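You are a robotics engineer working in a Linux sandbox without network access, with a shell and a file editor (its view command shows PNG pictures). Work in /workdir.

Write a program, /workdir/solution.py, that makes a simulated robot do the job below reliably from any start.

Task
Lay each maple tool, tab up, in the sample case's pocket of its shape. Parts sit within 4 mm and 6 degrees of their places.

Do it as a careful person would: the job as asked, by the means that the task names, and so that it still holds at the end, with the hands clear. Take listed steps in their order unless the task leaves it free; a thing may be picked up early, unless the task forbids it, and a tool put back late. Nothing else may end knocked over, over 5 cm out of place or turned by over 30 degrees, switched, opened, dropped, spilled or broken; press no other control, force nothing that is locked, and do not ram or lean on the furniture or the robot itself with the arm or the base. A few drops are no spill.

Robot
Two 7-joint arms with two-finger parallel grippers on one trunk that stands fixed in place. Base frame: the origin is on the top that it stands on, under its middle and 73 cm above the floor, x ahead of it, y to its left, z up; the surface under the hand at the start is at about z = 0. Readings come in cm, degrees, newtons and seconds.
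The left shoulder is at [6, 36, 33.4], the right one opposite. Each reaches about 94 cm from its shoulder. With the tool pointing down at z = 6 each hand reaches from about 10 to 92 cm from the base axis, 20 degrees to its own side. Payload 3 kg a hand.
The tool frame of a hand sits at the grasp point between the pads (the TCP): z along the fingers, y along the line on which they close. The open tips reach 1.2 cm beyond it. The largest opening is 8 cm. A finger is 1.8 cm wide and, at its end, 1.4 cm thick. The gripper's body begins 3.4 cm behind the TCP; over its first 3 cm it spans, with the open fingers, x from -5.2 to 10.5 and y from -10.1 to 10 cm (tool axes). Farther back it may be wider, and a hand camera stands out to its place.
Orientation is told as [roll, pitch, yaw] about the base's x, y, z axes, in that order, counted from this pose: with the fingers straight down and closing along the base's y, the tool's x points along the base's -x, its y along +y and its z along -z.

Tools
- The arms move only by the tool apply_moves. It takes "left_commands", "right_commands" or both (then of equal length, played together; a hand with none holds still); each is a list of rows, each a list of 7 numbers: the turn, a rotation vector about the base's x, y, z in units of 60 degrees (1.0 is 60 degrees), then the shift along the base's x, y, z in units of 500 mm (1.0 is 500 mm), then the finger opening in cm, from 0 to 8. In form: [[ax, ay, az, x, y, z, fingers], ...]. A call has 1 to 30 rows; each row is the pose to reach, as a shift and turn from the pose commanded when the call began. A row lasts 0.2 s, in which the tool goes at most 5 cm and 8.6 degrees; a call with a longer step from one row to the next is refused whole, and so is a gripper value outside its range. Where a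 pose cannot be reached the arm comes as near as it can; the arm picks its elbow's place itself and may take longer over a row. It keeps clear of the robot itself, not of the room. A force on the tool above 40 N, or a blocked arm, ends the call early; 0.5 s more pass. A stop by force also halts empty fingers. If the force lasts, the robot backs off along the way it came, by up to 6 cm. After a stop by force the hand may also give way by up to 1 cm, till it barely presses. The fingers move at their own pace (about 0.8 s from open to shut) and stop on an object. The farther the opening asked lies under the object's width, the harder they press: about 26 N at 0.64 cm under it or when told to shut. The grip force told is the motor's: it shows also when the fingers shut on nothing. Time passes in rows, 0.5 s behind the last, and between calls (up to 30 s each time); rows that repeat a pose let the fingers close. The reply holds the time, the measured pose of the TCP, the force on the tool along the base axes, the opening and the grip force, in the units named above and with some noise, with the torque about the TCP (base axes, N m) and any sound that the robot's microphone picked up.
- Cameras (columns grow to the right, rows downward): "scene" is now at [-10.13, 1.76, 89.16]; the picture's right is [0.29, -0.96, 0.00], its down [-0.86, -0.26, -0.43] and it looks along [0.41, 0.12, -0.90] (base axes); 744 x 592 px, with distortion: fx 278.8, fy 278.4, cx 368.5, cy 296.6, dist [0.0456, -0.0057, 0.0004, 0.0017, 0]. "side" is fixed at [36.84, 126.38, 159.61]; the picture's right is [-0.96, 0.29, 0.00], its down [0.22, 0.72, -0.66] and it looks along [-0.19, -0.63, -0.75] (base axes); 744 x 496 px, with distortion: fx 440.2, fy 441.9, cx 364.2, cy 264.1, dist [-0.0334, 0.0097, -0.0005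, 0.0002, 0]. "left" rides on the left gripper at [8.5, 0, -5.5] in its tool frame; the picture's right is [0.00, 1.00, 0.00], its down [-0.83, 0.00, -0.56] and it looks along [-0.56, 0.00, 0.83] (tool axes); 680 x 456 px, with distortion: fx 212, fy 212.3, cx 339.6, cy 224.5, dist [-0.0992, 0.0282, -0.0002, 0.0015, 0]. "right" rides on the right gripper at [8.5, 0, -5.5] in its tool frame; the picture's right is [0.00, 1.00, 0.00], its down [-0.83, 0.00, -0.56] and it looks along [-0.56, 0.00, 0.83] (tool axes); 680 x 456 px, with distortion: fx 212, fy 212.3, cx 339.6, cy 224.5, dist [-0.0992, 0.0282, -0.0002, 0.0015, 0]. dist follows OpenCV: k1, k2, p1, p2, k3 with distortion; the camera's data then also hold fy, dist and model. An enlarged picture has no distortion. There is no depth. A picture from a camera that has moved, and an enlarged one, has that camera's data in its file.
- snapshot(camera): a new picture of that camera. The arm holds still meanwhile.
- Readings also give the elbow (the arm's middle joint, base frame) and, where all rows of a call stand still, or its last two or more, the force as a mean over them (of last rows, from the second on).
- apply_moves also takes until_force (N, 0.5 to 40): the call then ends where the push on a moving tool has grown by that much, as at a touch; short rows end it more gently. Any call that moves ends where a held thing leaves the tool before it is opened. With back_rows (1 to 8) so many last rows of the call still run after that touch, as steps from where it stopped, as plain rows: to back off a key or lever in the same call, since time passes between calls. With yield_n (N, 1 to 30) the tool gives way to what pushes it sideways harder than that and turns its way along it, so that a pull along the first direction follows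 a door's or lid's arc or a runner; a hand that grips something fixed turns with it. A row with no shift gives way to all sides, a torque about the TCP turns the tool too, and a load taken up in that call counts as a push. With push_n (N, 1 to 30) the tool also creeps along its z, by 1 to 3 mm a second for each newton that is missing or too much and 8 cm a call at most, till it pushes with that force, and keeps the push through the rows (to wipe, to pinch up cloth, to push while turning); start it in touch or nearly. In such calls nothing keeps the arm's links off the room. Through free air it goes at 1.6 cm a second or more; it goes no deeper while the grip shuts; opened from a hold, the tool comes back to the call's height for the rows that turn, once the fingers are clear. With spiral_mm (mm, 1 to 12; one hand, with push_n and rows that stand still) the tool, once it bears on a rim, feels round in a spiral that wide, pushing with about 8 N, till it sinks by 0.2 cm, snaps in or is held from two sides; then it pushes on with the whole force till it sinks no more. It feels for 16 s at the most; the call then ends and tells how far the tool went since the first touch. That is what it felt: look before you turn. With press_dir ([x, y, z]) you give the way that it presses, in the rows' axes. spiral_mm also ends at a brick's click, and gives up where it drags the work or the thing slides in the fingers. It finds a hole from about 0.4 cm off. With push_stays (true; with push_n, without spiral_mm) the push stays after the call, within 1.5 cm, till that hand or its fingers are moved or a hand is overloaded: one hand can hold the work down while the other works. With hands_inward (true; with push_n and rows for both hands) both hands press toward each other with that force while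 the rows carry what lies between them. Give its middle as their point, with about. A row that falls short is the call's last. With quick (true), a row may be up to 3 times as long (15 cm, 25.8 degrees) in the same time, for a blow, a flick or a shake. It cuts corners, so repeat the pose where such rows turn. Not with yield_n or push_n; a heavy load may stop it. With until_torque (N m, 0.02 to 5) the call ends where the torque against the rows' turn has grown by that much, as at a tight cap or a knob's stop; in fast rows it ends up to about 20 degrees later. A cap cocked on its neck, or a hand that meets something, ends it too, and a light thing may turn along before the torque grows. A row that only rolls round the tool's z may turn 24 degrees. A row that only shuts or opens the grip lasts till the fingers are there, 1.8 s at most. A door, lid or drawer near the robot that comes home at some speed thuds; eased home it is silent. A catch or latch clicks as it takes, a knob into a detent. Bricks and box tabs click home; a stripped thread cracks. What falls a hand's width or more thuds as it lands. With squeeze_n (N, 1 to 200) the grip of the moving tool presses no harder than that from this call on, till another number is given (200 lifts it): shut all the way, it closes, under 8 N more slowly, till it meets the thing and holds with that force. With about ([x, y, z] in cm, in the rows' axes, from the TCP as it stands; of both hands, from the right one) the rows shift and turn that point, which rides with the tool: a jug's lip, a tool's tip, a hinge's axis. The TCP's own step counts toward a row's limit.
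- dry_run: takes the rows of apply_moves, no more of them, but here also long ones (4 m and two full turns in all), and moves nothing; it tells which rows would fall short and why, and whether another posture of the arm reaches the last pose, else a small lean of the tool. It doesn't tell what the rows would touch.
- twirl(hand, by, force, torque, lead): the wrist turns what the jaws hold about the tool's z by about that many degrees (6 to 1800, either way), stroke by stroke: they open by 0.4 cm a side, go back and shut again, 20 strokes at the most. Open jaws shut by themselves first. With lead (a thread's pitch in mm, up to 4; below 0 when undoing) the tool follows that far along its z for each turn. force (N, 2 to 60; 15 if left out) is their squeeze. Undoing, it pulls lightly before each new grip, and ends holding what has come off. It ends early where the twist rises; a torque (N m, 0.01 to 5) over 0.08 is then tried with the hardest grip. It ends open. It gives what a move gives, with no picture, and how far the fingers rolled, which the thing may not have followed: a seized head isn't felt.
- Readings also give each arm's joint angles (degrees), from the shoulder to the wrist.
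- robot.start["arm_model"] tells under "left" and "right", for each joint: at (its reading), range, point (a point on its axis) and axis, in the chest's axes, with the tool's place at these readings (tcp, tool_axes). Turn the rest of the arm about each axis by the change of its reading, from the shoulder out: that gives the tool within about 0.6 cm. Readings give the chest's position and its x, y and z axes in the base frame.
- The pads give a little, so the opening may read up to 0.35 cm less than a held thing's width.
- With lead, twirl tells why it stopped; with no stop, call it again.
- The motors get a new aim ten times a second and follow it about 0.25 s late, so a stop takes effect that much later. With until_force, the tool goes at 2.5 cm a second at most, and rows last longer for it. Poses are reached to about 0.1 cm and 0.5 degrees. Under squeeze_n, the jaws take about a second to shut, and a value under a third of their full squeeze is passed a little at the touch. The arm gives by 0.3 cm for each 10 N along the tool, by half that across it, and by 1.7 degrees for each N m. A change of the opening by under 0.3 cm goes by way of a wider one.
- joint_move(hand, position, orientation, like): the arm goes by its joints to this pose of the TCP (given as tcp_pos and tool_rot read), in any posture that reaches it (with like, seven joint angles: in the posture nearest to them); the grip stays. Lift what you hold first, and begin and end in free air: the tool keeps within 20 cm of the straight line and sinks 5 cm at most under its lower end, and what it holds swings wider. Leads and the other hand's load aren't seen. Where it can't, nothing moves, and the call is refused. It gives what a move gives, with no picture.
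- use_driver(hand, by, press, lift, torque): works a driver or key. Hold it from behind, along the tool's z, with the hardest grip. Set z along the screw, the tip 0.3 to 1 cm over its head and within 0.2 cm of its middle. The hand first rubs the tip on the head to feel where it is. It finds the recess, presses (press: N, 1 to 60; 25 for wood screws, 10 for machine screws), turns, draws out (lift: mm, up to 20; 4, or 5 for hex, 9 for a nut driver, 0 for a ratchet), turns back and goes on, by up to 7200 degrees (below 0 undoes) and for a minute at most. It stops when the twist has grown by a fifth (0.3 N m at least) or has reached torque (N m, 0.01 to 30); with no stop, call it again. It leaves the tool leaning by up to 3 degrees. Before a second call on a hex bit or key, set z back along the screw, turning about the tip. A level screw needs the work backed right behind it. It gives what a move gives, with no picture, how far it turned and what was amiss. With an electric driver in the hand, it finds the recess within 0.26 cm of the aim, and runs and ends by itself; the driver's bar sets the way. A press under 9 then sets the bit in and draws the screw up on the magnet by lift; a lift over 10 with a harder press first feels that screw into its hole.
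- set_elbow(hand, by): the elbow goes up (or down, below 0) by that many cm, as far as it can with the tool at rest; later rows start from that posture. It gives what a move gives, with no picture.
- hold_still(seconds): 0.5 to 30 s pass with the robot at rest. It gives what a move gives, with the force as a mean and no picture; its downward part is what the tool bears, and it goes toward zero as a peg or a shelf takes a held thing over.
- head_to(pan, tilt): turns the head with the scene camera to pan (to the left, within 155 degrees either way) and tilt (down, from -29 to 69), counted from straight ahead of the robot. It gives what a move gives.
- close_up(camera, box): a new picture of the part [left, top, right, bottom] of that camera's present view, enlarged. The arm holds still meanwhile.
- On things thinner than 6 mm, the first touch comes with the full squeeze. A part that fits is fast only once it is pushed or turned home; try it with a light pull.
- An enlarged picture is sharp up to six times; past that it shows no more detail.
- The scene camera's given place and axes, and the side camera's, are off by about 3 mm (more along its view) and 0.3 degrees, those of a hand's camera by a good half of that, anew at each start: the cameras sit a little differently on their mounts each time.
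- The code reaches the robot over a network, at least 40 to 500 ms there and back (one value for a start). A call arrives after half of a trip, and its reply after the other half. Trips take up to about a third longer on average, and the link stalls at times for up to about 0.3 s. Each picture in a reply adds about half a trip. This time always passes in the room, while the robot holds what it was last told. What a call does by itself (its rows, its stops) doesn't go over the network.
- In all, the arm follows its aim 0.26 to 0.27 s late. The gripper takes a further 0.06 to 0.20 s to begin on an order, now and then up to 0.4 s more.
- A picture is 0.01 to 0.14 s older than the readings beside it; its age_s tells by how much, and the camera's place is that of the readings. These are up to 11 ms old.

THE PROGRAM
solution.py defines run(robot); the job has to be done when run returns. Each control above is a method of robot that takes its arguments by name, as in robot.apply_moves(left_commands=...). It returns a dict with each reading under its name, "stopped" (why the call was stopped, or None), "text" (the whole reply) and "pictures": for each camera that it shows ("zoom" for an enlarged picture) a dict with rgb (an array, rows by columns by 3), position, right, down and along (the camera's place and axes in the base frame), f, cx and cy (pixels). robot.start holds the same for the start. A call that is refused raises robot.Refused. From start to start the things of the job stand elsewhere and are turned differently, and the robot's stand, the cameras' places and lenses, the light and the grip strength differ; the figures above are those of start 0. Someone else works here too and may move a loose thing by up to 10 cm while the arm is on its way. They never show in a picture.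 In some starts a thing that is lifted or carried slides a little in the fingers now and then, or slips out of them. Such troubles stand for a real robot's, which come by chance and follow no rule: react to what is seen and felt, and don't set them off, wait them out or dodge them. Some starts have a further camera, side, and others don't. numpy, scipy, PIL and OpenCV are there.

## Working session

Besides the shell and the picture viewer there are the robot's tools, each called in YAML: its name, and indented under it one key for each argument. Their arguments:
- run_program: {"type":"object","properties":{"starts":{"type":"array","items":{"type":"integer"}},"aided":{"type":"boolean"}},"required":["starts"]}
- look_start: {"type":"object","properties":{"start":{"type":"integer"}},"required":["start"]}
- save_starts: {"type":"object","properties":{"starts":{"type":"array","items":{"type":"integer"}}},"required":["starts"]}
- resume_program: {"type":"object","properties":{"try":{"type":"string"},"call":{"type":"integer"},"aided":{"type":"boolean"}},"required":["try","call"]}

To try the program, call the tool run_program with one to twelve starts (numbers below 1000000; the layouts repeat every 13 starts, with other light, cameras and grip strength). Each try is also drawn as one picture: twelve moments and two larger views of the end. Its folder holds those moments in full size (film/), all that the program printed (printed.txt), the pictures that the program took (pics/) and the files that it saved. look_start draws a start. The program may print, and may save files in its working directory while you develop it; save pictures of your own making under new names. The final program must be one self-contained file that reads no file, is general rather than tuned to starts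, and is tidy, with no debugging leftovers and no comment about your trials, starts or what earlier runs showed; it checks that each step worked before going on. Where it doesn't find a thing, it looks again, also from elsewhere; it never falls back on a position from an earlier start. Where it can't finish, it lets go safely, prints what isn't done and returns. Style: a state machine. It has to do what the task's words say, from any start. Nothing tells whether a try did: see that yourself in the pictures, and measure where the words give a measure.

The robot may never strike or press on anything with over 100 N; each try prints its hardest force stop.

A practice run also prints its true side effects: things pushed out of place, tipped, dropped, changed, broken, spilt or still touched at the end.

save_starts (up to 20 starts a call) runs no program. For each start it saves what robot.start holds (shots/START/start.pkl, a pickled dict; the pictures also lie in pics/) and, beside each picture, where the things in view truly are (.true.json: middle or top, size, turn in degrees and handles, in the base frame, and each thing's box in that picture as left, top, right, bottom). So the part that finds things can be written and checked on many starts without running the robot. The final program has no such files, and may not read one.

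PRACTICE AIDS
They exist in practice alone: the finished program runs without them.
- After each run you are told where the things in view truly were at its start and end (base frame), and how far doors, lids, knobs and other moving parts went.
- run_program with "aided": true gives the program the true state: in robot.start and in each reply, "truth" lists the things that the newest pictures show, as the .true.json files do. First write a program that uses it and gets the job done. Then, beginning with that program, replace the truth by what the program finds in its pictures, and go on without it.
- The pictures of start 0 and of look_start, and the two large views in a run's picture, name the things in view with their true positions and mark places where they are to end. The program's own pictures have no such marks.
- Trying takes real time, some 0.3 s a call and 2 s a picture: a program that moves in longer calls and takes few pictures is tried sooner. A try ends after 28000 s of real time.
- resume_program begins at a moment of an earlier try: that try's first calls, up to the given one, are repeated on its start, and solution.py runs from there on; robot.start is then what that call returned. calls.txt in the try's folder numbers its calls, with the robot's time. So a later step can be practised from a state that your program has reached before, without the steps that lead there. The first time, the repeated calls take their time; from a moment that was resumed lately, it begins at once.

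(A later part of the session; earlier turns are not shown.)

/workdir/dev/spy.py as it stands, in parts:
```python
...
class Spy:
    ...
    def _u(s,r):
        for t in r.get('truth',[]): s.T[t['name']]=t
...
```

```bash
cd /workdir && cat src/58_observer.py src/60_job.py
```

```text
# ---------------------------------------------------------------- looking for things

def block(middle, half):
    """The corners of a block."""
    return middle + np.array(list(itertools.product((-1, 1), repeat=3))) * half


class Observer:
    """Looks with the cameras and keeps the scene up to date."""

    def __init__(self, robot, scene):
        self.robot, self.scene = robot, scene

    def case_close_up(self, lens, case, boxes=()):
        return self.robot.close_up("scene", lens, place(case, block(FOAM_TOP * UP, (20, 15, 0))), boxes)

    def tool_close_up(self, hand, shape, pose):
        points = place(pose, shape.corners)
        frame = block((points.min(0) + points.max(0)) / 2, np.ptp(points, axis=0) / 2 + 0.4)
        return self.robot.close_up(hand, self.robot.lens(hand), frame, self.scene.boxes(without=shape))

    def spot_close_up(self, camera, lens, point):
        return self.robot.close_up(camera, lens, block(point + 1.5 * UP, (9, 9, 1.5)), self.scene.boxes(margin=0.4))

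    def locate_case(self, view):
        """Look for the case in a view from the head. Tells whether it was found."""
        guess = spot_case(view, self.scene.seated)
        case, _, agreement = fit_rim([self.case_close_up(view, guess)], POCKET_RIMS, guess)
        if agreement > CASE_AGREEMENT:
            self.scene.put_case(case)
        return agreement > CASE_AGREEMENT

    def locate_leaflet(self, view):
        guess = spot_leaflet(view, self.scene.case)
        frame = place(guess @ LEAFLET_BOARD, block(15 * UP, (25, 0, 19)))
        close = self.robot.close_up("scene", view, frame, case_boxes(self.scene.case))
        pose, _, agreement = fit_rim([close], LEAFLET_RIM, guess, ROUGH * [3, 3, 0.1, 1, 1, 3],
                                     reaches=(2.5, 1.5, 0.8, 0.4))
        if agreement > 0.3:
            self.scene.leaflet = pose

    def confirm_seated(self, views, shape):
        """Note the tool as seated if the views show it down in its pocket. Tells whether they do."""
        seat = self.scene.seats(shape)[0]
        match = fit_shape([view.among(self.scene.boxes(without=shape)) for view in views], shape.sunk(), seat)
        distance, angle = apart(match.pose, seat)
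        seated = match.good(seen=0.25) and distance < 0.28 and angle < 4
        if seated:
            self.scene.note(shape, seat, seated=True)
        return seated

    def patch_near(self, view, point):
        return next((patch for patch in wood_patches(view, self.scene.ground)
                     if np.linalg.norm(patch - point, axis=1).min() < 3), None)

    def identify(self, views, patch):
        """Note the tool that a patch of wood in the last view belongs to. Tells whether it could be made out.

        One view will do for a tool that lies flat on the table; any other pose takes more."""
        scene, middle = self.scene, patch.mean(0)
        if scene.over_case(middle) and any(self.confirm_seated(views, shape) for shape in scene.missing
                                           if np.linalg.norm(scene.seats(shape)[0][:3, 3] - middle) < 8):
            return True
        if len(views) > 1:
            guesses = likely_poses(views[-1], patch, scene.missing, count=12)
            matches = [fit_shape(views, shape, pose, FREE, reaches=WIDE_REACHES) for shape, pose in guesses]
        else:
            guesses = [] if scene.over_case(middle) else likely_poses(views[0], patch, SHAPES, count=6)
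            matches = [fit_shape(views, shape, pose) for shape, pose in guesses]
        best = max(matches, key=lambda match: match.score, default=None)
        if best is None or not best.good(seen=0.55):
            return False
        flat = slant(best.pose) < 4 and abs(best.pose[2, 3]) < 0.35
        scene.note(best.shape, shift(*best.pose[:2, 3]) @ turn(z=heading(best.pose)) if flat else best.pose)
        return True

    def look(self, camera):
        """Find the tools in this camera's sight that are not accounted for."""
        scene, tried = self.scene, []
        view = self.robot.snapshot(camera, [])
        while len(tried) < 3 * len(SHAPES):
            view = view.among(scene.boxes(margin=0.7))
            points = [patch.mean(0) for patch in wood_patches(view, scene.ground) if view.scale(patch[0]) > 2]
            points = [point for point in points if all(np.linalg.norm(point - old) > 1.5 for old in tried)]
            if not points:
                break
            tried.append(points[0])
            close = self.spot_close_up(camera, view, points[0])
            patch = self.patch_near(close, points[0])
            if patch is not None and not self.identify([close], patch) and scene.missing:
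                scene.puzzles = [old for old in scene.puzzles if np.linalg.norm(old - points[0]) > 5] + points[:1]
        spots = scene.spots()
        scene.curiosity[view.sees(spots) & (view.scale(spots) > 2)] = 0

    def viewpoint(self, hands, points, weights, distances, slants, earlier=()):
        """The hand and posture that show most of the weighted points, unlike the earlier views; or None."""
        robot, boxes, options = self.robot, self.scene.boxes(), []
        targets = points[robot.rng.choice(len(points), 100, p=weights / weights.sum())]
        for hand in hands:
            for joints, effort in zip(*viewpoints(robot, Space(hand, boxes), targets, distances, slants)):
                camera = robot.lens(hand, ARMS[hand].tcp(joints)).pose
                novelty = min([2, *(np.hypot(*np.divide(apart(camera, view.pose), (12, 60))) for view in earlier)])
                worth = weights[in_sight_from(robot, hand, joints, points, boxes)].sum() * novelty
                options.append((worth / (8 + effort), hand, joints))
        worth, hand, joints = max(options, key=lambda option: option[0], default=(0, None, None))
        return (hand, joints) if worth > 0 else None


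# ---------------------------------------------------------------- the job

TOUCH, BUMP = 3.0, 6.0
MOST_ATTEMPTS, MOST_LOOKS, MOST_SETBACKS = 10, 30, 50


class Job:
    """A state machine: each state is a method that gives the next one."""

    def __init__(self, link):
        self.robot, self.scene = Robot(link), Scene()
        self.observer = Observer(self.robot, self.scene)
        self.calibrated = False
        self.transfer = None
        self.held = None  # the tool's pose in the hand
        self.failed = {shape: [] for shape in SHAPES}
        self.attempts = {shape: 0 for shape in SHAPES}
        self.setbacks = self.looks = self.inspections = 0

    def run(self):
        state = self.clear_view
        while state is not None:
            try:
                state = state()
            except Setback as setback:
                print(f"{state.__name__}: {setback}")
                self.setbacks += 1
                state = self.recover if self.setbacks < MOST_SETBACKS + 5 else self.report

    # ---- helpers

    def travel(self, hand, joints, carried=None):
        """Take an arm to a posture, with the other one out of its way and well over whatever lies about."""
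        robot = self.robot
        if joints is not PARKED:
            self.park(other(hand))
        carried = hand_spheres(robot.jaws[hand]) if carried is None else carried
        centres, radii = ARMS[hand].spheres([robot.joints(hand), joints], carried)
        lowest = (centres[..., 2] - radii)[:, -len(carried):].min()
        robot.travel(hand, joints, self.scene.boxes() + self.scene.litter(lowest - 0.5), carried)

    def park(self, *hands):
        for hand in hands:
            if apart(self.robot.tcp(hand), ARMS[hand].tcp(PARKED))[0] > 3:
                self.travel(hand, PARKED)

    def visit(self, hands, points, distances, slants, earlier=(), weights=None):
        """Take one of the hands to where its camera sees these points. Gives that hand, or None."""
        weights = np.ones(len(points)) if weights is None else weights
        for _ in range(3):
            found = weights.any() and self.observer.viewpoint(hands, points, weights, distances, slants, earlier)
            if found:
                self.travel(*found)
                return found[0]
        return None

    def lose(self, shape, point):
        self.scene.lose(shape, point)
        self.looks = 0

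    def planner(self, shape):
        return Planner(self.scene, shape, self.failed[shape], self.robot.rng)

    def gripping(self):
        return self.held is not None and self.robot.width(self.transfer.hand) > 0.35

    def measure_held(self, on_the_ground=False):
        """Look how the tool sits in the fingers: drawn into line by them, or slid between them."""
        robot, hand, shape = self.robot, self.transfer.hand, self.transfer.shape
        tcp = robot.tcp(hand)
        view = self.observer.tool_close_up(hand, shape, tcp @ self.held)
        match = fit_shape([view], shape, tcp @ self.held)
        if not on_the_ground:
            slid = fit_shape([view], shape, tcp @ self.held, SLID, tcp, WIDE_REACHES)
            match = slid if slid.agreement > match.agreement + 0.1 else match
        if match.good(seen=0.1, agreement=0.6):
            self.held = inverse(tcp) @ match.pose
        elif self.transfer.to_pocket and not on_the_ground:
            raise Setback(f"the {shape.name} does not sit in the fingers as it should")

    def lower(self, goal):
        """Lower the held tool to a pose, or until it touches. Gives the height of its underside."""
        hand = self.transfer.hand
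        self.robot.glide(hand, [raised(goal, -0.4) @ inverse(self.held)], stride=0.2, until_force=TOUCH)
        if not self.gripping():
            raise Setback(f"the {self.transfer.shape.name} has left the fingers")
        return (self.robot.tcp(hand) @ self.held)[2, 3]

    # ---- states: getting to know the table

    def clear_view(self):
        """Take both hands up and aside, over anything that may stand on the table."""
        robot = self.robot
        unknown = [Box(np.eye(4), *span) for span in (
            ([25, -80, 0], [90, 80, 33]), ([70, -300, 0], [90, 300, 200]), ([-20, -90, 0], [80, 90, 8]))]
        for hand in HANDS:
            x, _, z = robot.tcp(hand)[:3, 3]
            lifted = raised(robot.tcp(hand), max(38 - z, 0))
            robot.glide(hand, [lifted, nudged(lifted, [min(48 - x, 0), 0, 0])])
        for hand in sorted(HANDS, key=lambda hand: ARMS[hand].mirror * robot.tcp(hand)[1, 3]):
            robot.travel(hand, PARKED, unknown, hand_spheres(robot.jaws[hand]))
        return self.find_case

    def find_case(self):
        self.calibrated = False
        for pan, tilt in ((0, 62), (25, 55), (-25, 55), (0, 45)):
            self.robot.call("head_to", pan=pan, tilt=tilt)
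            view = self.robot.snapshot("scene", [])
            if self.observer.locate_case(view):
                self.observer.locate_leaflet(view)
                return self.calibrate
        print("The sample case was not found.")
        return self.report

    def calibrate(self):
        """Look at the pockets from several sides, to learn where exactly the case and the hands' cameras are."""
        robot, scene, views = self.robot, self.scene, {hand: [] for hand in HANDS}
        points = place(scene.case, POCKET_RIMS[::25, :3]) + 0.1 * UP
        for hand in HANDS:
            while len(views[hand]) < 4 and self.visit([hand], points, (13, 24), (0, 40), views[hand]):
                views[hand].append(robot.snapshot(hand, scene.furniture()))
            if not views[hand]:
                raise Setback(f"the {hand} hand cannot look into the case")
        on_table, spread = shift(z=-scene.case[2, 3]) @ scene.case, ROUGH * [1, 1, 0.1, 1, 1, 1]
        fits = [fit_rim(views[hand], POCKET_RIMS, on_table, spread, 2 * MOUNT_SPREAD, WIDE_REACHES) for hand in HANDS]
        if min(agreement for _, _, agreement in fits) < CASE_AGREEMENT:
            raise Setback("the hands' cameras do not see the case where the head's camera does")
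        scene.put_case(between(fits[0][0], fits[1][0], 2)[0])
        for hand in HANDS:
            robot.mounts[hand] = fit_rim(views[hand], POCKET_RIMS, scene.case, FIXED, 2 * MOUNT_SPREAD, WIDE_REACHES)[1]
        self.park(*HANDS)
        close = self.observer.case_close_up(robot.snapshot("scene", []), scene.case)
        robot.mounts["scene"] = fit_rim([close], POCKET_RIMS, scene.case, FIXED, 4 * MOUNT_SPREAD, WIDE_REACHES)[1]
        self.calibrated = True
        return self.survey

    def survey(self):
        """Look over the table from the head."""
        scene = self.scene
        self.park(*HANDS)
        view = self.robot.snapshot("scene", [])
        case, _, agreement = fit_rim([self.observer.case_close_up(view, scene.case)], POCKET_RIMS, scene.case)
        if agreement < CASE_AGREEMENT or apart(case, scene.case)[0] > 0.3:
            raise Setback("the case has moved")
        self.observer.locate_leaflet(view)
        self.observer.look("scene")
        return self.choose

    def search(self):
        """Look with a hand where a missing tool may be."""
        scene = self.scene
        spots = scene.spots()
        weights = scene.curiosity * np.all([box.distance(spots) > 0.2 for box in scene.boxes()], 0)
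        hand = self.visit(HANDS, spots[weights > 0], (18, 38), (0, 50), weights=weights[weights > 0])
        if hand is None:
            scene.curiosity[:] = 1
            return self.survey
        self.observer.look(hand)
        return self.choose

    def examine(self):
        """Look from several sides at wood that could not be made out."""
        observer, point, views = self.observer, self.scene.puzzles.pop(), []
        points = block(point + 2 * UP, (3, 3, 1))
        for _ in range(4):
            hand = self.visit(HANDS, points, (14, 28), (10, 55), views)
            if hand is None:
                break
            views.append(observer.spot_close_up(hand, self.robot.lens(hand), point))
            patch = observer.patch_near(views[-1], point)
            if patch is None or observer.identify(views, patch):
                break
        return self.choose

    # ---- states: moving a tool

    def choose(self):
        """Find what is missing, then take the next tool for which there is a way."""
        scene, self.transfer = self.scene, None
        if self.setbacks >= MOST_SETBACKS:
            return self.retire
        if scene.missing and self.looks < MOST_LOOKS:
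            self.looks += 1
            return self.examine if scene.puzzles else self.search
        for shape in SHAPES:
            if shape in scene.tools and shape not in scene.seated and self.attempts[shape] < MOST_ATTEMPTS:
                self.transfer = self.planner(shape).plan()
                if self.transfer:
                    self.attempts[shape] += 1
                    return self.approach
        return self.inspect

    def approach(self):
        """Bring the open hand over the tool, and look where exactly the tool is."""
        scene, transfer = self.scene, self.transfer
        hand, shape, expected = transfer.hand, transfer.shape, scene.tools[transfer.shape]
        self.robot.set_jaws(hand, transfer.grasp.opening)
        self.travel(hand, transfer.posture)
        match = fit_shape([self.observer.tool_close_up(hand, shape, expected)], shape, expected)
        distance, angle = apart(match.pose, expected)
        if not match.good(seen=0.2, agreement=0.65) or distance > 1.2:
            print(f"The {shape.name} is not where it was.")
            self.lose(shape, expected[:3, 3])
            self.observer.look(hand)
            return self.choose
        scene.note(shape, match.pose)
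        return self.grasp if distance < 0.6 and angle < 6 else self.choose

    def grasp(self):
        robot, scene, transfer = self.robot, self.scene, self.transfer
        hand, shape, grasp = transfer.hand, transfer.shape, transfer.grasp
        standoff, entry = scene.tools[shape] @ [grasp.standoff, grasp.entry]
        onward = [] if transfer.path is None else [*transfer.path[1::2], transfer.target @ grasp.pose]
        robot.rehearse(hand, [standoff, entry, standoff, *onward])
        robot.move(hand, between(standoff, entry, 5)[1:2])
        bumped = robot.glide(hand, [entry], stride=0.5, until_force=BUMP) or apart(robot.tcp(hand), entry)[0] > 0.4
        if not bumped:
            robot.set_jaws(hand, 0)
        if bumped or abs(robot.width(hand) - grasp.width) > 0.35 + 0.1 * grasp.width:
            robot.set_jaws(hand, grasp.opening)
            robot.move(hand, [standoff], stride=1.2)
            self.lose(shape, entry[:3, 3])
            raise Setback(f"the fingers did not get hold of the {shape.name}")
        self.held = inverse(grasp.pose) @ inverse(robot.tcp(hand)) @ entry
        del scene.tools[shape]
        self.measure_held(on_the_ground=True)
        robot.move(hand, [standoff], stride=1.2)
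        return self.carry

    def carry(self):
        """Take the tool over its target: level if that can be, else by the joints."""
        robot, transfer = self.robot, self.transfer
        hand, space = transfer.hand, robot.space(transfer.hand, self.scene.boxes())
        for _ in range(12):
            joints, path = robot.joints(hand), transfer.path
            if path is None or space.room_along(joints, path, transfer.load).min() < -0.4:
                if not any(transfer.find_path(space, joints, robot.rng) for _ in range(3)):
                    break
            robot.move(hand, transfer.path[:18])
            transfer.path = transfer.path[18:]
            if not len(transfer.path):
                return self.seat if transfer.to_pocket else self.set_down
        self.travel(hand, transfer.ends[0], transfer.load)
        return self.seat if transfer.to_pocket else self.set_down

    def seat(self):
        """Lower the tool into its pocket; where it meets the foam instead, line it up anew."""
        robot, hand, seat = self.robot, self.transfer.hand, self.transfer.target
        self.measure_held()
        robot.move(hand, [raised(seat, POCKET_DEPTH + 0.7) @ inverse(self.held)], stride=0.7, until_force=BUMP)
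        for offset in ((0, 0), (0, 0), (0, 0), (0.15, 0), (-0.15, 0), (0, 0.15), (0, -0.15)):
            self.measure_held()
            goal = seat @ shift(*offset)
            robot.settle(hand, raised(goal, POCKET_DEPTH + 0.4) @ inverse(self.held), self.held[:3, 3])
            height = self.lower(goal)
            if height < POCKET_FLOOR + 0.4:
                return self.release
            if height > FOAM_TOP:
                self.held = inverse(robot.tcp(hand)) @ shift(z=FOAM_TOP - height) @ robot.tcp(hand) @ self.held
            robot.move(hand, [raised(goal, POCKET_DEPTH + 0.5) @ inverse(self.held)])
        raise Setback(f"the {self.transfer.shape.name} does not go into its pocket")

    def set_down(self):
        self.lower(self.transfer.target)
        return self.release

    def release(self):
        """Let go, rise, and look how the tool lies."""
        robot, scene, transfer = self.robot, self.scene, self.transfer
        hand, shape, target, self.held = transfer.hand, transfer.shape, transfer.target, None
        robot.set_jaws(hand, transfer.grasp.width + RELEASE_PLAY)
        scene.tools[shape] = target
        robot.move(hand, [raised(robot.tcp(hand), hover_height(target))], stride=1.2)
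        view = self.observer.tool_close_up(hand, shape, target)
        if transfer.to_pocket:
            if self.observer.confirm_seated([view], shape):
                print(f"The {shape.name} is in its pocket.")
                return self.choose
        else:
            match = fit_shape([view], shape, target)
            if match.good(seen=0.2):
                scene.note(shape, match.pose)
                return self.choose
        self.lose(shape, target[:3, 3])
        scene.puzzles.append(target[:3, 3])
        return self.choose

    # ---- states: after a setback

    def recover(self):
        if self.transfer is None:
            return self.clear_view if self.setbacks < MOST_SETBACKS else self.retire
        self.failed[self.transfer.shape].append(self.transfer)
        return self.take_back if self.gripping() and self.transfer.to_pocket else self.let_go

    def take_back(self):
        """Return the tool to the table, to take it anew from there."""
        robot, transfer = self.robot, self.transfer
        hand, transfer.target = transfer.hand, np.eye(4)
        pose = robot.tcp(hand) @ self.held
        if self.scene.over_case(pose[:3, 3]):
            robot.move(hand, [raised(robot.tcp(hand), max(CARRY_HEIGHT - pose[2, 3], 0))], stride=1.2)
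        back = self.planner(transfer.shape).way_back(transfer, robot.joints(hand))
        self.transfer = back or transfer
        return self.carry if back else self.let_go

    def let_go(self):
        """Put down what the hand may still hold right where it is, free the hand and look round."""
        robot, hand, shape = self.robot, self.transfer.hand, self.transfer.shape
        if self.gripping():
            pose = robot.tcp(hand) @ self.held
            robot.glide(hand, [raised(robot.tcp(hand), -pose[2, 3] - 0.4)], stride=0.4, until_force=TOUCH)
        if robot.jaws[hand] == 0:
            robot.set_jaws(hand, self.transfer.grasp.width + PICK_PLAY)
            self.lose(shape, robot.tcp(hand)[:3, 3])
        self.transfer = self.held = None
        rise = [robot.tcp(hand), raised(robot.tcp(hand), STANDOFF)]
        room = robot.space(hand, self.scene.boxes()).room_along(robot.joints(hand), rise, hand_spheres(robot.jaws[hand]))
        if room[1] > min(room[0], 0):
            robot.glide(hand, rise[1:], stride=1.2, until_force=BUMP)
        self.observer.look(hand)
        return self.survey

    # ---- states: ending

    def inspect(self):
        """See that every tool still lies in its pocket, and go back for any that does not."""
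        scene, observer = self.scene, self.observer
        self.park(*HANDS)
        self.inspections += 1
        view = observer.case_close_up(self.robot.snapshot("scene", []), scene.case)
        for shape in [shape for shape in SHAPES if shape in scene.seated]:
            if not observer.confirm_seated([view], shape):
                scene.puzzles.append(scene.tools[shape][:3, 3])
                self.lose(shape, scene.puzzles[-1])
        done = len(scene.seated) == len(SHAPES)
        return self.report if done or self.inspections > 3 else self.choose

    def retire(self):
        self.park(*HANDS)
        return self.report

    def report(self):
        left = [shape.name for shape in SHAPES if shape not in self.scene.seated]
        print(f"Not in the case: {', '.join(left)}." if left else "All tools are in their pockets.")


def run(robot):
    Job(robot).run()
```

```bash
cd /workdir && cat solution.py dev/build.py dev/devrun.py dev/spy.py dev/lg.py dev/ov.py dev/feas.py; ls runs shots
```

```text
import sys; sys.path.insert(0,'/workdir/dev')
import devrun
def run(link): devrun.go(link)
import glob,sys
def text(): return ''.join(open(f).read() for f in sorted(glob.glob('/workdir/src/*.py')))
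if __name__=='__main__':
    open('/workdir/dev/lib.py','w').write(text())
    if len(sys.argv)>1: open('/workdir/solution.py','w').write(text())
"""dev wrapper round the real job: logs truth beside the estimates and keeps the views"""
import pickle,time,traceback,lib
from lib import *
from spy import Spy
np.set_printoptions(precision=2,suppress=True,linewidth=170)
def tpose(t): return shift(*t['centre'][:2],t['foot_top_z'][0] if t.get('tilt',0)<2 else t['centre'][2]-1.75)@turn(z=t['yaw'])
def err(a,b): d,r=difference(b,a);return np.r_[d,r]
def go(link,keep=True,setup=None):
    link=Spy(link);J=Job(link);R=J.robot;T=link.T;out=[]
    orig=R.view
    def view(camera,picture,boxes):
        v=orig(camera,picture,boxes);v.idx=len(out);v.call=link.n
        pic={k:x for k,x in picture.items() if k!='rgb'};pic['jpg']=cv2.imencode('.png',picture['rgb'])[1] if keep else None
        out.append(dict(tag=J.tag,call=link.n,hand=camera,pic=pic,carrier=v.carrier,mount=v.mount,spheres=v.spheres,truth=dict(T),
            held=J.held,shape=J.transfer and J.transfer.shape.name,case=J.scene.case,leaflet=J.scene.leaflet,tools={s.name:p for s,p in J.scene.tools.items()},fits=[]))
        return v
    R.view=view
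    fs=lib.fit_shape
    def fit(views,shape,pose,spread=LYING,*a,**k):
        m=fs(views,shape,pose,spread,*a,**k);t=T.get('maple '+shape.name)
        out[views[-1].idx]['fits'].append((shape.name,pose,m.pose,m.agreement,m.seen))
        if J.tag not in('survey','search','look','examine') or m.good(.45):
            link.note('fit',shape.name,'view',views[-1].idx,'SLID' if spread is SLID else 'FREE' if spread is FREE else '',f'ag {m.agreement:.2f} seen {m.seen:.2f} moved',err(m.pose,pose),*(('err',err(m.pose,tpose(t)),'tilt',t.get('tilt')) if t else ()))
        return m
    lib.fit_shape=fit
    fr=lib.fit_rim
    def rim(views,r,pose,*a,**k):
        p,m,g=fr(views,r,pose,*a,**k);link.note('rim',len(r),p[:3,3],round(heading(p),2),'mount',err(m,views[0].mount),round(g,2));return p,m,g
    lib.fit_rim=rim
    mv=R.move
    def move(hand,poses,*a,**k):
        q=ARMS[hand].follow(R.joints(hand),poses)[0][0,-1] if len(poses)>5 else None
        mv(hand,poses,*a,**k)
        if q is not None: link.note('drift',(R.joints(hand)-q).round(1),'elbow',np.linalg.norm(np.diff(ARMS[hand].frames([q,R.joints(hand)])[:,4,:3,3],axis=0)).round(1))
    R.move=move
    def wrap(obj,name):
        f=getattr(obj,name)
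        def g(*a,**k):
            old=J.tag;J.tag=name;t0=time.process_time();tr=J.transfer
            if name!='look': link.note('STATE',name,tr.shape.name if tr else '')
            try: r=f(*a,**k)
            except Setback as e: link.note('SETBACK',name,e);raise
            finally:
                if name=='look': J.tag=old
            if J.transfer is not tr and J.transfer:
                tr=J.transfer;link.note('PLAN',tr.shape.name,tr.hand,'w',round(tr.grasp.width,1),'gcost',round(tr.grasp.cost,1),'slant',round(180-slant(tr.grasp.pose)),'to',tr.target[:3,3],tr.posture.round(),'level' if tr.path is not None else 'JOINTS','cpu',round(time.process_time()-t0,1))
            if name=='look': link.note('missing',[s.name for s in J.scene.missing],'puzzles',[p.round(1) for p in J.scene.puzzles])
            return r
        g.__name__=name;setattr(obj,name,g)
    J.tag=''
    for n in STATES:
        if hasattr(J,n): wrap(J,n)
    wrap(J.observer,'look')
    if setup: setup(J,link)
    try: J.run()
    except Exception: traceback.print_exc(file=link.f);link.f.flush();print(traceback.format_exc())
    link.note('cpu',time.process_time())
    pickle.dump(out,open('out.pkl','wb'))
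STATES='clear_view find_case calibrate survey search choose approach grasp carry seat set_down release recover inspect retire report examine take_back let_go right drag'.split()
import pickle,numpy as np,time
class Spy:
    """dev wrapper: logs calls, keeps pictures and truth"""
    def __init__(s,link):
        s._l=link;s.Refused=link.Refused;s.start=link.start;s.f=open('log.txt','w');s.T={};s.n=0;s.pics=[];s._u(link.start)
    def _u(s,r):
        for t in r.get('truth',[]): s.T[t['name']]=t
    def note(s,*a): print('   #',*a,file=s.f,flush=True)
    def __getattr__(s,name):
        fn=getattr(s._l,name)
        def call(**k):
            h=k.get('hand') or k.get('camera') or ('left' if 'left_commands' in k else 'right')
            a={}
            for x,v in k.items():
                if x.endswith('commands'): a['rows']=len(v);a['last']=(np.array(v[-1])*[60,60,60,50,50,50,1]).round(2).tolist()
                elif x not in('hand','camera'): a[x]=np.round(v,1).tolist()
            try: r=fn(**k)
            except s.Refused as e:
                print('REFUSED',name,h,a,e,file=s.f,flush=True);raise
            if name=='dry_run': print('dry',h,a,r['text'][:300].replace('\n','|'),file=s.f,flush=True);return r
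            s.n+=1;s._u(r)
            o=[r.get(h+x) for x in('_tcp_pos','_tool_rot','_joint angles','_gripper_width','_force')] if h in('left','right') else []
            extra=[l for l in r['text'].split('\n') if l and not l.startswith(('left_','right_','t:','chest','head pan'))] if name not in('snapshot','close_up') else ''
            print(s.n,r.get('t'),name,h,a,'->',*o,r.get('stopped') or '',extra or '',file=s.f,flush=True)
            return r
        return call
"""compact log: python lg.py RUN from to"""
import sys,re
L=open(f'/workdir/runs/{sys.argv[1]}/log.txt').read().split('\n');a,b=int(sys.argv[2]),int(sys.argv[3]);on=False
for l in L:
    m=re.match(r'(\d+) ',l)
    if m: on=a<=int(m.group(1))<=b
    if on and 'close_up' not in l:
        l=re.sub(r'\["(left|right) joints allow[^"]*",? ?','[',l);l=l.replace(' None','').replace("'",'')
        l=re.sub(r"\{position.*?\} ",'',l);print(re.sub(r' +',' ',l)[:230])
"""overlay: python ov.py RUN idx..."""
import sys,pickle
from lib import *
from cam import sheet
S={s.name:s for s in SHAPES}
np.set_printoptions(precision=2,suppress=True,linewidth=170)
def load(run): return pickle.load(open(f'/workdir/runs/{run}/out.pkl','rb'))
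def pic(o):
    p=dict(o['pic']);p['rgb']=cv2.imdecode(p['jpg'],1);return p
def mkview(o,boxes=()): return View(pic(o),o['carrier'],o['mount'],boxes,o['spheres'])
def tpose(t): return shift(*t['centre'][:2],t['foot_top_z'][0] if t.get('tilt',0)<2 else t['centre'][2]-1.75)@turn(z=t['yaw'])
def draw(im,v,sh,pose,col=(0,255,0),alle=False):
    pts,n,seen=silhouette(v,sh,pose)
    if alle:
        for p in v.project(place(pose,sh.edge_points)): cv2.circle(im,tuple(np.round(p*8).astype(int)),5,(0,120,255),-1,cv2.LINE_AA,3)
    for p,s in zip(v.project(place(pose,pts)),seen): cv2.circle(im,tuple(np.round(p*8).astype(int)),9,col if s else (255,0,0),-1,cv2.LINE_AA,3)
    return im
def bright(im): return np.clip(255*(im/255.)**0.7,0,255).astype(np.uint8)
if __name__=='__main__':
    O=load(sys.argv[1]);ims=[]
    for i in map(int,sys.argv[2:]):
        o=O[i];v=mkview(o);im=bright(pic(o)['rgb']).copy()
        for name,p0,p1,a,s in o['fits'][-1:]: draw(im,v,S[name],p1,alle=True)
        cv2.putText(im,f"{i} {o['tag']}",(5,20),0,.7,(255,255,0),2);ims.append(im)
    sheet(ims)
from cam import *
from lib import *
import time,sys
np.set_printoptions(precision=1,suppress=True,linewidth=150)
S={s.name:s for s in SHAPES}
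def tpose(t): return shift(*t['centre'][:2])@turn(z=t['yaw'])
LEAF={0:(63.8,-22.6,-91),3:(65.9,-24.6,-90),4:(64,-45,-90),5:(61.8,-48.2,-91),8:(64,-45,-90),9:(65,-42.1,-90),11:(64,-45,-90)}
def world(s):
    T=truth(s);sc=Scene();sc.case=tpose(T['sample case'])
    l=T.get('leaflet');x,y,a=(*l['centre'][:2],l['yaw']) if l else LEAF[s]
    sc.leaflet=shift(x,y)@turn(z=a)@shift(0,-9.65)
    sc.tools={sh:tpose(T['maple '+sh.name]) for sh in SHAPES}
    return sc
if __name__=='__main__':
  rng=np.random.default_rng(0)
  for s in map(int,sys.argv[1:]):
    sc=world(s)
    for sh in SHAPES:
      for k in range(4):
        t0=time.time();p=sc.tools[sh];P=Planner(sc,sh,[],rng);tr=P.plan();tm=round(time.time()-t0,1)
        if tr is None: print(s,sh.name,p[:2,3],round(heading(p)),'NONE',tm,flush=True);break
        c=P.cost(tr)
        if c>7 or not tr.to_pocket or k or tr.path is None: print(s,sh.name,p[:2,3],round(heading(p)),tr.hand,round(tr.grasp.cost,1),round(c,1),tr.posture.round(),'' if tr.to_pocket else 'stage','JOINTS' if tr.path is None else '',tr.target[:2,3],tm,flush=True)
        sc.tools[sh]=tr.target
        if tr.to_pocket: break
      sc.tools[sh]=sc.seats(sh)[0]
runs:
002_start9
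003_start9
004_start7
005_start7
006_start4
007_start4
008_start9
009_start9
010_start9
011_start0
011_start1
011_start2
011_start3
011_start5
011_start6
012_start0
012_start2

shots:
0
1
10
11
12
2
3
4
5
6
7
8
9
```

```bash
cd /workdir && python - <<'E'
import re
p='dev/spy.py';s=open(p).read()
s=s.replace("            s.n+=1;s._u(r)\n","            s.n+=1;s._u(r)\n            if s.n>s.limit: raise RuntimeError('dev call limit')\n")
s=s.replace("s.pics=[];","s.pics=[];s.limit=650;")
open(p,'w').write(s)
E
python dev/build.py && cd dev && python -c "import lib" && tail -3 ../runs/012_start2/log.txt | cut -c1-200; grep -c . ../runs/012_start2/log.txt
```

```text
1314 None close_up scene {'box': [211, 242, 370, 369]} ->  
   # STATE finish try square
   # cpu 311.76007678
2031
```

run_program:
  starts: [0,4]
  aided: true

```text
start 0: the program ran to its end; ended at 1176 s after 682 calls; force stops 0; side effects: none; picture: runs/013_start0/film.png
truly, at the start (base frame, cm): maple open spanner middle [27.8, -21.0, 1.8], turned 85.0 degrees; maple mallet middle [12.0, 51.7, 1.8], turned -26.0 degrees; maple stubby driver middle [16.8, -25.0, 1.8], turned -55.0 degrees; maple tape measure middle [13.4, 61.1, 1.8], turned 9.0 degrees; maple pliers middle [34.1, -5.5, 1.8], turned -24.0 degrees; maple ring spanner middle [32.1, 45.6, 1.8], turned 144.0 degrees; maple plumb bob middle [35.8, 65.6, 1.8], turned 19.0 degrees; maple dusting brush middle [15.1, 6.5, 1.8], turned 72.0 degrees; maple magnifier middle [38.5, -26.1, 1.8], turned 52.0 degrees; maple clamp middle [32.0, 74.8, 1.8], turned 57.0 degrees; maple try square middle [50.9, 47.0, 1.8], turned 78.0 degrees; maple angle key middle [45.2, -6.2, 1.8], turned -67.0 degrees; maple pocket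 level middle [43.0, 52.5, 1.8], turned 70.0 degrees; sample case lid middle [51.9, 20.0, 18.5], turned to 102.0 degrees (shut 0.0, open 102.0); sample case middle [32.5, 20.0, 3.2], turned -90.0 degrees; sample case latch middle [17.9, 20.0, 3.7], turned to 125.0 degrees (shut 0.0, open 125.0)
truly, at the end (base frame, cm): maple open spanner middle [41.6, 28.3, 6.4], turned -90.0 degrees; maple mallet middle [40.9, 10.8, 6.4], turned -90.0 degrees; maple stubby driver middle [37.5, 29.7, 6.4], turned -90.0 degrees; maple tape measure middle [35.3, 20.0, 6.4], turned -89.0 degrees; maple pliers middle [34.5, 10.2, 6.4], turned -90.0 degrees; maple ring spanner middle [33.6, 29.8, 6.4], turned -90.0 degrees; maple plumb bob middle [30.9, 20.3, 6.4], turned -90.0 degrees; maple dusting brush middle [30.4, 9.5, 6.4], turned -89.0 degrees; maple magnifier middle [28.7, 31.0, 6.4], turned -90.0 degrees; maple clamp middle [26.3, 19.7, 6.4], turned -90.0 degrees; maple try square middle [25.4, 9.1, 6.4], turned -90.0 degrees; maple angle key middle [41.8, -11.0, 1.8], turned 61.0 degrees; maple pocket level middle [23.6, 11.1, 6.4], turned -90.0 degrees
truly, parts that move: sample case lid turns from 0 (shut) to 102 (open) degrees: 102 at the start, 102 to 102 on the way, 102 at the end; sample case latch turns from 0 (shut) to 125 (open) degrees: 125 at the start, 125 to 125 on the way, 125 at the end
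arm reaches the last pose)
grasp: left hand would fall short: row 19 (row 19: the arm would meet the robot's body; short by 1.9 cm and 257.0 degrees; another posture of the arm reaches the last pose)
grasp: left hand would fall short: row 19, 22 (row 19: the arm would meet the robot's body; short by 1.9 cm and 265.0 degrees; another posture of the arm reaches the last pose)
grasp: left hand would fall short: row 19 (row 19: the arm would meet the robot's body; short by 1.9 cm and 257.0 degrees; another posture of the arm reaches the last pose)
grasp: left hand would fall short: row 19, 22 (row 19: the arm would meet the robot's body; short by 1.9 cm and 265.0 degrees; another posture of the arm reaches the last pose)
grasp: left hand would fall short: row 19 (row 19: the arm would meet the robot's body; short by 1.7 cm and 262.0 degrees; another posture of the arm reaches the last pose)
grasp: left hand would fall short: row 19, 22 (row 19: the arm would meet the robot's body; short by 1.6 cm and 279.0 degrees; another posture of the arm reaches the last pose)
The try square is in its pocket.
Traceback (most recent call last):
  File "/workdir/dev/devrun.py", line 55, in go
    try: J.run()
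         ~~~~~^^
  File "/workdir/dev/lib.py", line 1610, in run
    state = state()
  File "/workdir/dev/devrun.py", line 41, in g
    try: r=f(*a,**k)
           ~^^^^^^^^
  File "/workdir/dev/lib.py", line 1915, in inspect
    self.park(*HANDS)
    ~~~~~~~~~^^^^^^^^
  File "/workdir/dev/lib.py", line 1631, in park
    self.travel(hand, PARKED)
    ~~~~~~~~~~~^^^^^^^^^^^^^^
  File "/workdir/dev/lib.py", line 1626, in travel
    robot.travel(hand, joints, self.scene.boxes() + self.scene.litter(lowest - 0.5), carried)
    ~~~~~~~~~~~~^^^^^^^^^^^^^^^^^^^^^^^^^^^^^^^^^^^^^^^^^^^^^^^^^^^^^^^^^^^^^^^^^^^^^^^^^^^^^
  File "/workdir/dev/lib.py", line 1003, in travel
    if route is not None and self.follow_route(hand, route):
                             ~~~~~~~~~~~~~~~~~^^^^^^^^^^^^^
  File "/workdir/dev/lib.py", line 1015, in follow_route
    reply = self.call("joint_move", hand=hand, position=pose[:3, 3].tolist(),
  File "/workdir/dev/lib.py", line 934, in call
    reply = getattr(self.link, control)(**arguments)
  File "/workdir/dev/spy.py", line 22, in call
    if s.n>s.limit: raise RuntimeError('dev call limit')
                    ^^^^^^^^^^^^^^^^^^^^^^^^^^^^^^^^^^^^
RuntimeError: dev call limit

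start 4: the program ran to its end; ended at 898 s after 623 calls; force stops 0; side effects: none; picture: runs/013_start4/film.png
truly, at the start (base frame, cm): maple open spanner middle [22.8, -35.2, 1.8], turned -91.0 degrees; maple mallet middle [12.2, 5.9, 1.8], turned 81.0 degrees; maple stubby driver middle [11.8, -21.8, 1.8], turned 123.0 degrees; maple tape measure middle [20.9, 27.6, 1.8], turned 15.0 degrees; maple pliers middle [30.0, -29.2, 1.8], turned -95.0 degrees; maple ring spanner middle [49.2, 31.6, 1.8], turned -59.0 degrees; maple plumb bob middle [30.4, 39.2, 1.8], turned 46.0 degrees; maple dusting brush middle [44.3, -31.9, 1.8], turned -9.0 degrees; maple magnifier middle [47.3, -42.1, 1.8], turned 33.0 degrees; maple clamp middle [26.2, 49.3, 1.8], turned -84.0 degrees; maple try square middle [39.9, 31.0, 1.8], turned -84.0 degrees; maple angle key middle [33.6, -50.9, 1.8], turned 121.0 degrees; maple pocket level middle [54.0, 46.3, 1.8], turned -119.0 degrees; sample case lid middle [51.9, 0.0, 18.5], turned to 102.0 degrees (shut 0.0, open 102.0); sample case middle [32.5, 0.0, 3.2], turned -90.0 degrees; sample case latch middle [17.9, 0.0, 3.7], turned to 125.0 degrees (shut 0.0, open 125.0)
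truly, at the end (base frame, cm): maple open spanner middle [20.8, -54.0, 1.8], turned -41.0 degrees; maple mallet middle [40.8, -9.0, 6.4], turned -89.0 degrees; maple stubby driver middle [37.5, 9.8, 6.4], turned -90.0 degrees; maple tape measure middle [35.5, -0.1, 6.4], turned -88.0 degrees; maple pliers middle [34.4, -10.1, 6.4], turned -90.0 degrees; maple ring spanner middle [33.5, 9.9, 6.4], turned -90.0 degrees; maple plumb bob middle [30.9, 0.3, 6.4], turned -90.0 degrees; maple dusting brush middle [30.3, -10.5, 6.4], turned -90.0 degrees; maple magnifier middle [28.7, 11.0, 6.4], turned -90.0 degrees; maple clamp middle [26.3, -0.6, 6.4], turned -90.0 degrees; maple try square middle [25.4, -10.8, 6.4], turned -90.0 degrees; maple angle key middle [23.8, 10.6, 6.4], turned -90.0 degrees; maple pocket level middle [23.5, -8.9, 6.4], turned 90.0 degrees
truly, parts that move: sample case lid turns from 0 (shut) to 102 (open) degrees: 102 at the start, 102 to 102 on the way, 102 at the end; sample case latch turns from 0 (shut) to 125 (open) degrees: 125 at the start, 125 to 125 on the way, 125 at the end
14: joint 4 at its end (1 is at the shoulder); short by 2.3 cm and 220.0 degrees; another posture of the arm reaches the last pose)
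grasp: right hand would fall short: row 13, 22 (row 13: joint 4 at its end (1 is at the shoulder); short by 2.1 cm and 226.0 degrees; another posture of the arm reaches the last pose)
grasp: right hand would fall short: row 14, 15, 16, 17, 18, 19, 20, 21, 22 (row 14: joint 4 at its end (1 is at the shoulder); short by 2.0 cm and 202.0 degrees; another posture of the arm reaches the last pose)
grasp: right hand would fall short: row 14 (row 14: joint 4 at its end (1 is at the shoulder); short by 2.6 cm and 230.0 degrees; another posture of the arm reaches the last pose)
grasp: right hand would fall short: row 14, 15, 16, 17, 18, 19, 20, 21, 22 (row 14: joint 4 at its end (1 is at the shoulder); short by 2.3 cm and 217.0 degrees; another posture of the arm reaches the last pose)
grasp: right hand would fall short: row 14, 22 (row 14: joint 4 at its end (1 is at the shoulder); short by 2.1 cm and 225.0 degrees; another posture of the arm reaches the last pose)
grasp: right hand would fall short: row 13 (row 13: joint 4 at its end (1 is at the shoulder); short by 2.3 cm and 220.0 degrees; another posture of the arm reaches the last pose)
grasp: right hand would fall short: row 14 (row 14: joint 4 at its end (1 is at the shoulder); short by 2.3 cm and 231.0 degrees; another posture of the arm reaches the last pose)
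grasp: right hand would fall short: row 14, 15, 16, 17, 18, 19, 20, 21, 22 (row 14: joint 4 at its end (1 is at the shoulder); short by 2.6 cm and 211.0 degrees; another posture of the arm reaches the last pose)
The ring spanner is in its pocket.
The pliers is in its pocket.
approach: the left arm found no way to [21. 28.  7.]
The tape measure is in its pocket.
grasp: right hand would fall short: row 17, 18, 19, 20 (row 17: the arm would meet the robot's body; short by 0.3 cm and 32.0 degrees; another posture of the arm reaches the last pose)
The magnifier is in its pocket.
The plumb bob is in its pocket.
The clamp is in its pocket.
seat: the dusting brush does not go into its pocket
grasp: left hand would fall short: row 19, 20 (row 19: the arm would meet the robot's body; short by 0.1 cm and 18.0 degrees; another posture of the arm reaches the last pose)
The dusting brush is in its pocket.
The pocket level is in its pocket.
The angle key is in its pocket.
The try square is in its pocket.
Not in the case: open spanner.
```

```bash
cd /workdir; grep -E "PLAN|SETBACK|STATE (take_back|let_go|examine|search|survey)" runs/013_start0/log.txt | cut -c1-220; tail -1 runs/013_start0/log.txt
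```

```text
   # STATE survey 
   # STATE examine 
   # STATE search 
   # PLAN stubby driver right w 4.0 gcost 7.2 slant 50 to [ 18.57 -11.15   0.  ] [ 45.   7.   1. 164.  10.  59.   2.] level cpu 0.7
   # PLAN stubby driver left w 4.0 gcost 3.8 slant 10 to [37.57 29.85  4.62] [115.  22. -32. 142.  58.  19.  97.] level cpu 0.5
   # PLAN mallet left w 4.0 gcost 6.3 slant 40 to [ 7.13 75.34  0.  ] [-65.  -0.  -0. 170.  -0.  50.  -0.] level cpu 0.6
   # PLAN mallet left w 4.0 gcost 4.8 slant 0 to [40.88 11.05  4.62] [-88.  10.   0. 155.   0.  16.  65.] level cpu 0.9
   # PLAN open spanner left w 4.0 gcost 3.8 slant 10 to [41.76 28.32  4.62] [  68.   35.   -1.  109.   14.   41. -128.] level cpu 0.5
   # SETBACK grasp left hand would fall short: row 21, 22 (row 21: joint 7 at its end (1 is at the shoulder); short by 0.7 cm and 80.0 degrees; another posture of the arm reaches the last pose)
   # STATE let_go open spanner
   # STATE survey 
   # PLAN open spanner right w 4.0 gcost 4.7 slant 20 to [41.76 28.32  4.62] [  27.   -1.    5.  168.   23.   31. -165.] level cpu 0.6
   # PLAN ring spanner left w 0.8 gcost 1.7 slant 20 to [33.57 29.94  4.62] [-29.  -1.  14. 169.  95.  16.  35.] level cpu 0.7
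   # SETBACK grasp left hand would fall short: row 18 (row 18: the arm would meet the robot's body; short by 0.4 cm and 218.0 degrees; another posture of the arm reaches the last pose)
   # STATE let_go ring spanner
   # STATE survey 
   # PLAN ring spanner left w 4.0 gcost 5.5 slant 30 to [33.57 29.94  4.62] [  1.   6. -26. 159.  23.  46.   8.] level cpu 1.6
   # SETBACK grasp left hand would fall short: row 20, 21, 22 (row 20: the arm would meet the robot's body; short by 2.4 cm and 4.0 degrees; another posture of the arm reaches the last pose)
   # STATE let_go ring spanner
   # STATE survey 
   # PLAN ring spanner left w 0.8 gcost 0.8 slant 10 to [16.65 75.7   0.  ] [-124.   25.   72.  170.  -83.   14.   -7.] level cpu 3.5
   # SETBACK approach the left arm found no way to [32. 46.  7.]
   # STATE let_go ring spanner
   # STATE survey 
   # PLAN ring spanner left w 4.0 gcost 3.8 slant 10 to [33.57 29.94  4.62] [-38.   2.   2. 168. -94.   3. -68.] level cpu 0.6
   # PLAN pliers right w 0.8 gcost 1.8 slant 0 to [34.49 10.03  4.62] [  47.   11.    0.  153.    0.   17. -109.] level cpu 0.8
   # PLAN tape measure left w 0.8 gcost 2.5 slant 30 to [35.49 20.    4.62] [-56.   1.  -9. 166. -40.  39. -17.] level cpu 0.7
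   # PLAN magnifier right w 0.8 gcost 1.7 slant 20 to [28.57 31.03  4.62] [  -6.   10.   26.  152.  -24.   39. -191.] level cpu 1.0
   # PLAN plumb bob left w 0.8 gcost 1.7 slant 20 to [30.98 20.37  4.62] [-39.  16.  -4. 140. -10.  43. -15.] level cpu 1.0
   # PLAN clamp left w 3.5 gcost 4.7 slant 20 to [26.4  19.52  4.62] [ -54.   18.   -7.  140.   45.   32. -134.] level cpu 0.5
   # PLAN dusting brush right w 0.8 gcost 1.8 slant 0 to [30.29  9.52  4.62] [  78.   10.    0.  153.    0.   16. -174.] level cpu 0.5
   # PLAN pocket level left w 0.8 gcost 0.8 slant 10 to [23.61 11.12  4.62] [-21.  12.  -3. 150.  17.  27.  29.] level cpu 1.6
   # PLAN angle key right w 0.8 gcost 0.0 slant 0 to [ 41.66 -10.8    0.  ] [ 37.  21.  -0. 136.   0.  23. 104.] level cpu 2.1
   # PLAN angle key left w 3.4 gcost 5.5 slant 30 to [23.79 30.54  4.62] [  88.   35.  -31.  135.    0.  -11. -144.] level cpu 0.9
   # SETBACK grasp left hand would fall short: row 19, 22 (row 19: the arm would meet the robot's body; short by 1.9 cm and 265.0 degrees; another posture of the arm reaches the last pose)
   # STATE let_go angle key
   # STATE survey 
   # PLAN angle key left w 3.4 gcost 5.5 slant 30 to [23.79 30.54  4.62] [  88.   35.  -31.  135.    0.  -11. -144.] level cpu 0.9
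   # SETBACK grasp left hand would fall short: row 19, 22 (row 19: the arm would meet the robot's body; short by 1.9 cm and 265.0 degrees; another posture of the arm reaches the last pose)
   # STATE let_go angle key
   # STATE survey 
   # PLAN angle key left w 3.4 gcost 5.5 slant 30 to [23.79 30.54  4.62] [  88.   35.  -31.  135.    0.  -11. -144.] level cpu 0.9
   # SETBACK grasp left hand would fall short: row 19, 22 (row 19: the arm would meet the robot's body; short by 1.9 cm and 265.0 degrees; another posture of the arm reaches the last pose)
   # STATE let_go angle key
   # STATE survey 
   # PLAN angle key left w 3.4 gcost 8.1 slant 40 to [23.79 30.54  4.62] [  57.   28.   -6.  123. -122.   15.  -38.] level cpu 0.8
   # SETBACK grasp left hand would fall short: row 19 (row 19: the arm would meet the robot's body; short by 1.9 cm and 257.0 degrees; another posture of the arm reaches the last pose)
   # STATE let_go angle key
   # STATE survey 
   # PLAN angle key left w 3.4 gcost 5.5 slant 30 to [23.79 30.54  4.62] [  88.   35.  -31.  135.    0.  -11. -144.] level cpu 0.9
   # SETBACK grasp left hand would fall short: row 19, 22 (row 19: the arm would meet the robot's body; short by 1.9 cm and 265.0 degrees; another posture of the arm reaches the last pose)
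   # STATE let_go angle key
   # STATE survey 
   # PLAN angle key left w 3.4 gcost 8.1 slant 40 to [23.79 30.54  4.62] [  57.   28.   -6.  123. -122.   15.  -38.] level cpu 0.9
   # SETBACK grasp left hand would fall short: row 19 (row 19: the arm would meet the robot's body; short by 1.9 cm and 257.0 degrees; another posture of the arm reaches the last pose)
   # STATE let_go angle key
   # STATE survey 
   # PLAN angle key left w 3.4 gcost 5.5 slant 30 to [23.79 30.54  4.62] [  88.   35.  -31.  135.    0.  -11. -144.] level cpu 0.9
   # SETBACK grasp left hand would fall short: row 19, 22 (row 19: the arm would meet the robot's body; short by 1.9 cm and 265.0 degrees; another posture of the arm reaches the last pose)
   # STATE let_go angle key
   # STATE survey 
   # PLAN angle key left w 3.4 gcost 8.1 slant 40 to [23.79 30.54  4.62] [  57.   28.   -6.  123. -122.   15.  -38.] level cpu 0.9
   # SETBACK grasp left hand would fall short: row 19 (row 19: the arm would meet the robot's body; short by 1.7 cm and 262.0 degrees; another posture of the arm reaches the last pose)
   # STATE let_go angle key
   # STATE survey 
   # PLAN angle key left w 3.4 gcost 5.5 slant 30 to [23.79 30.54  4.62] [  88.   35.  -31.  135.    0.  -11. -144.] level cpu 0.9
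   # SETBACK grasp left hand would fall short: row 19, 22 (row 19: the arm would meet the robot's body; short by 1.6 cm and 279.0 degrees; another posture of the arm reaches the last pose)
   # STATE let_go angle key
   # STATE survey 
   # PLAN try square left w 0.8 gcost 0.8 slant 10 to [25.51  9.22  4.62] [-50.  19.  30. 142.  -2.  26.  58.] level cpu 0.8
   # cpu 74.785359673
```

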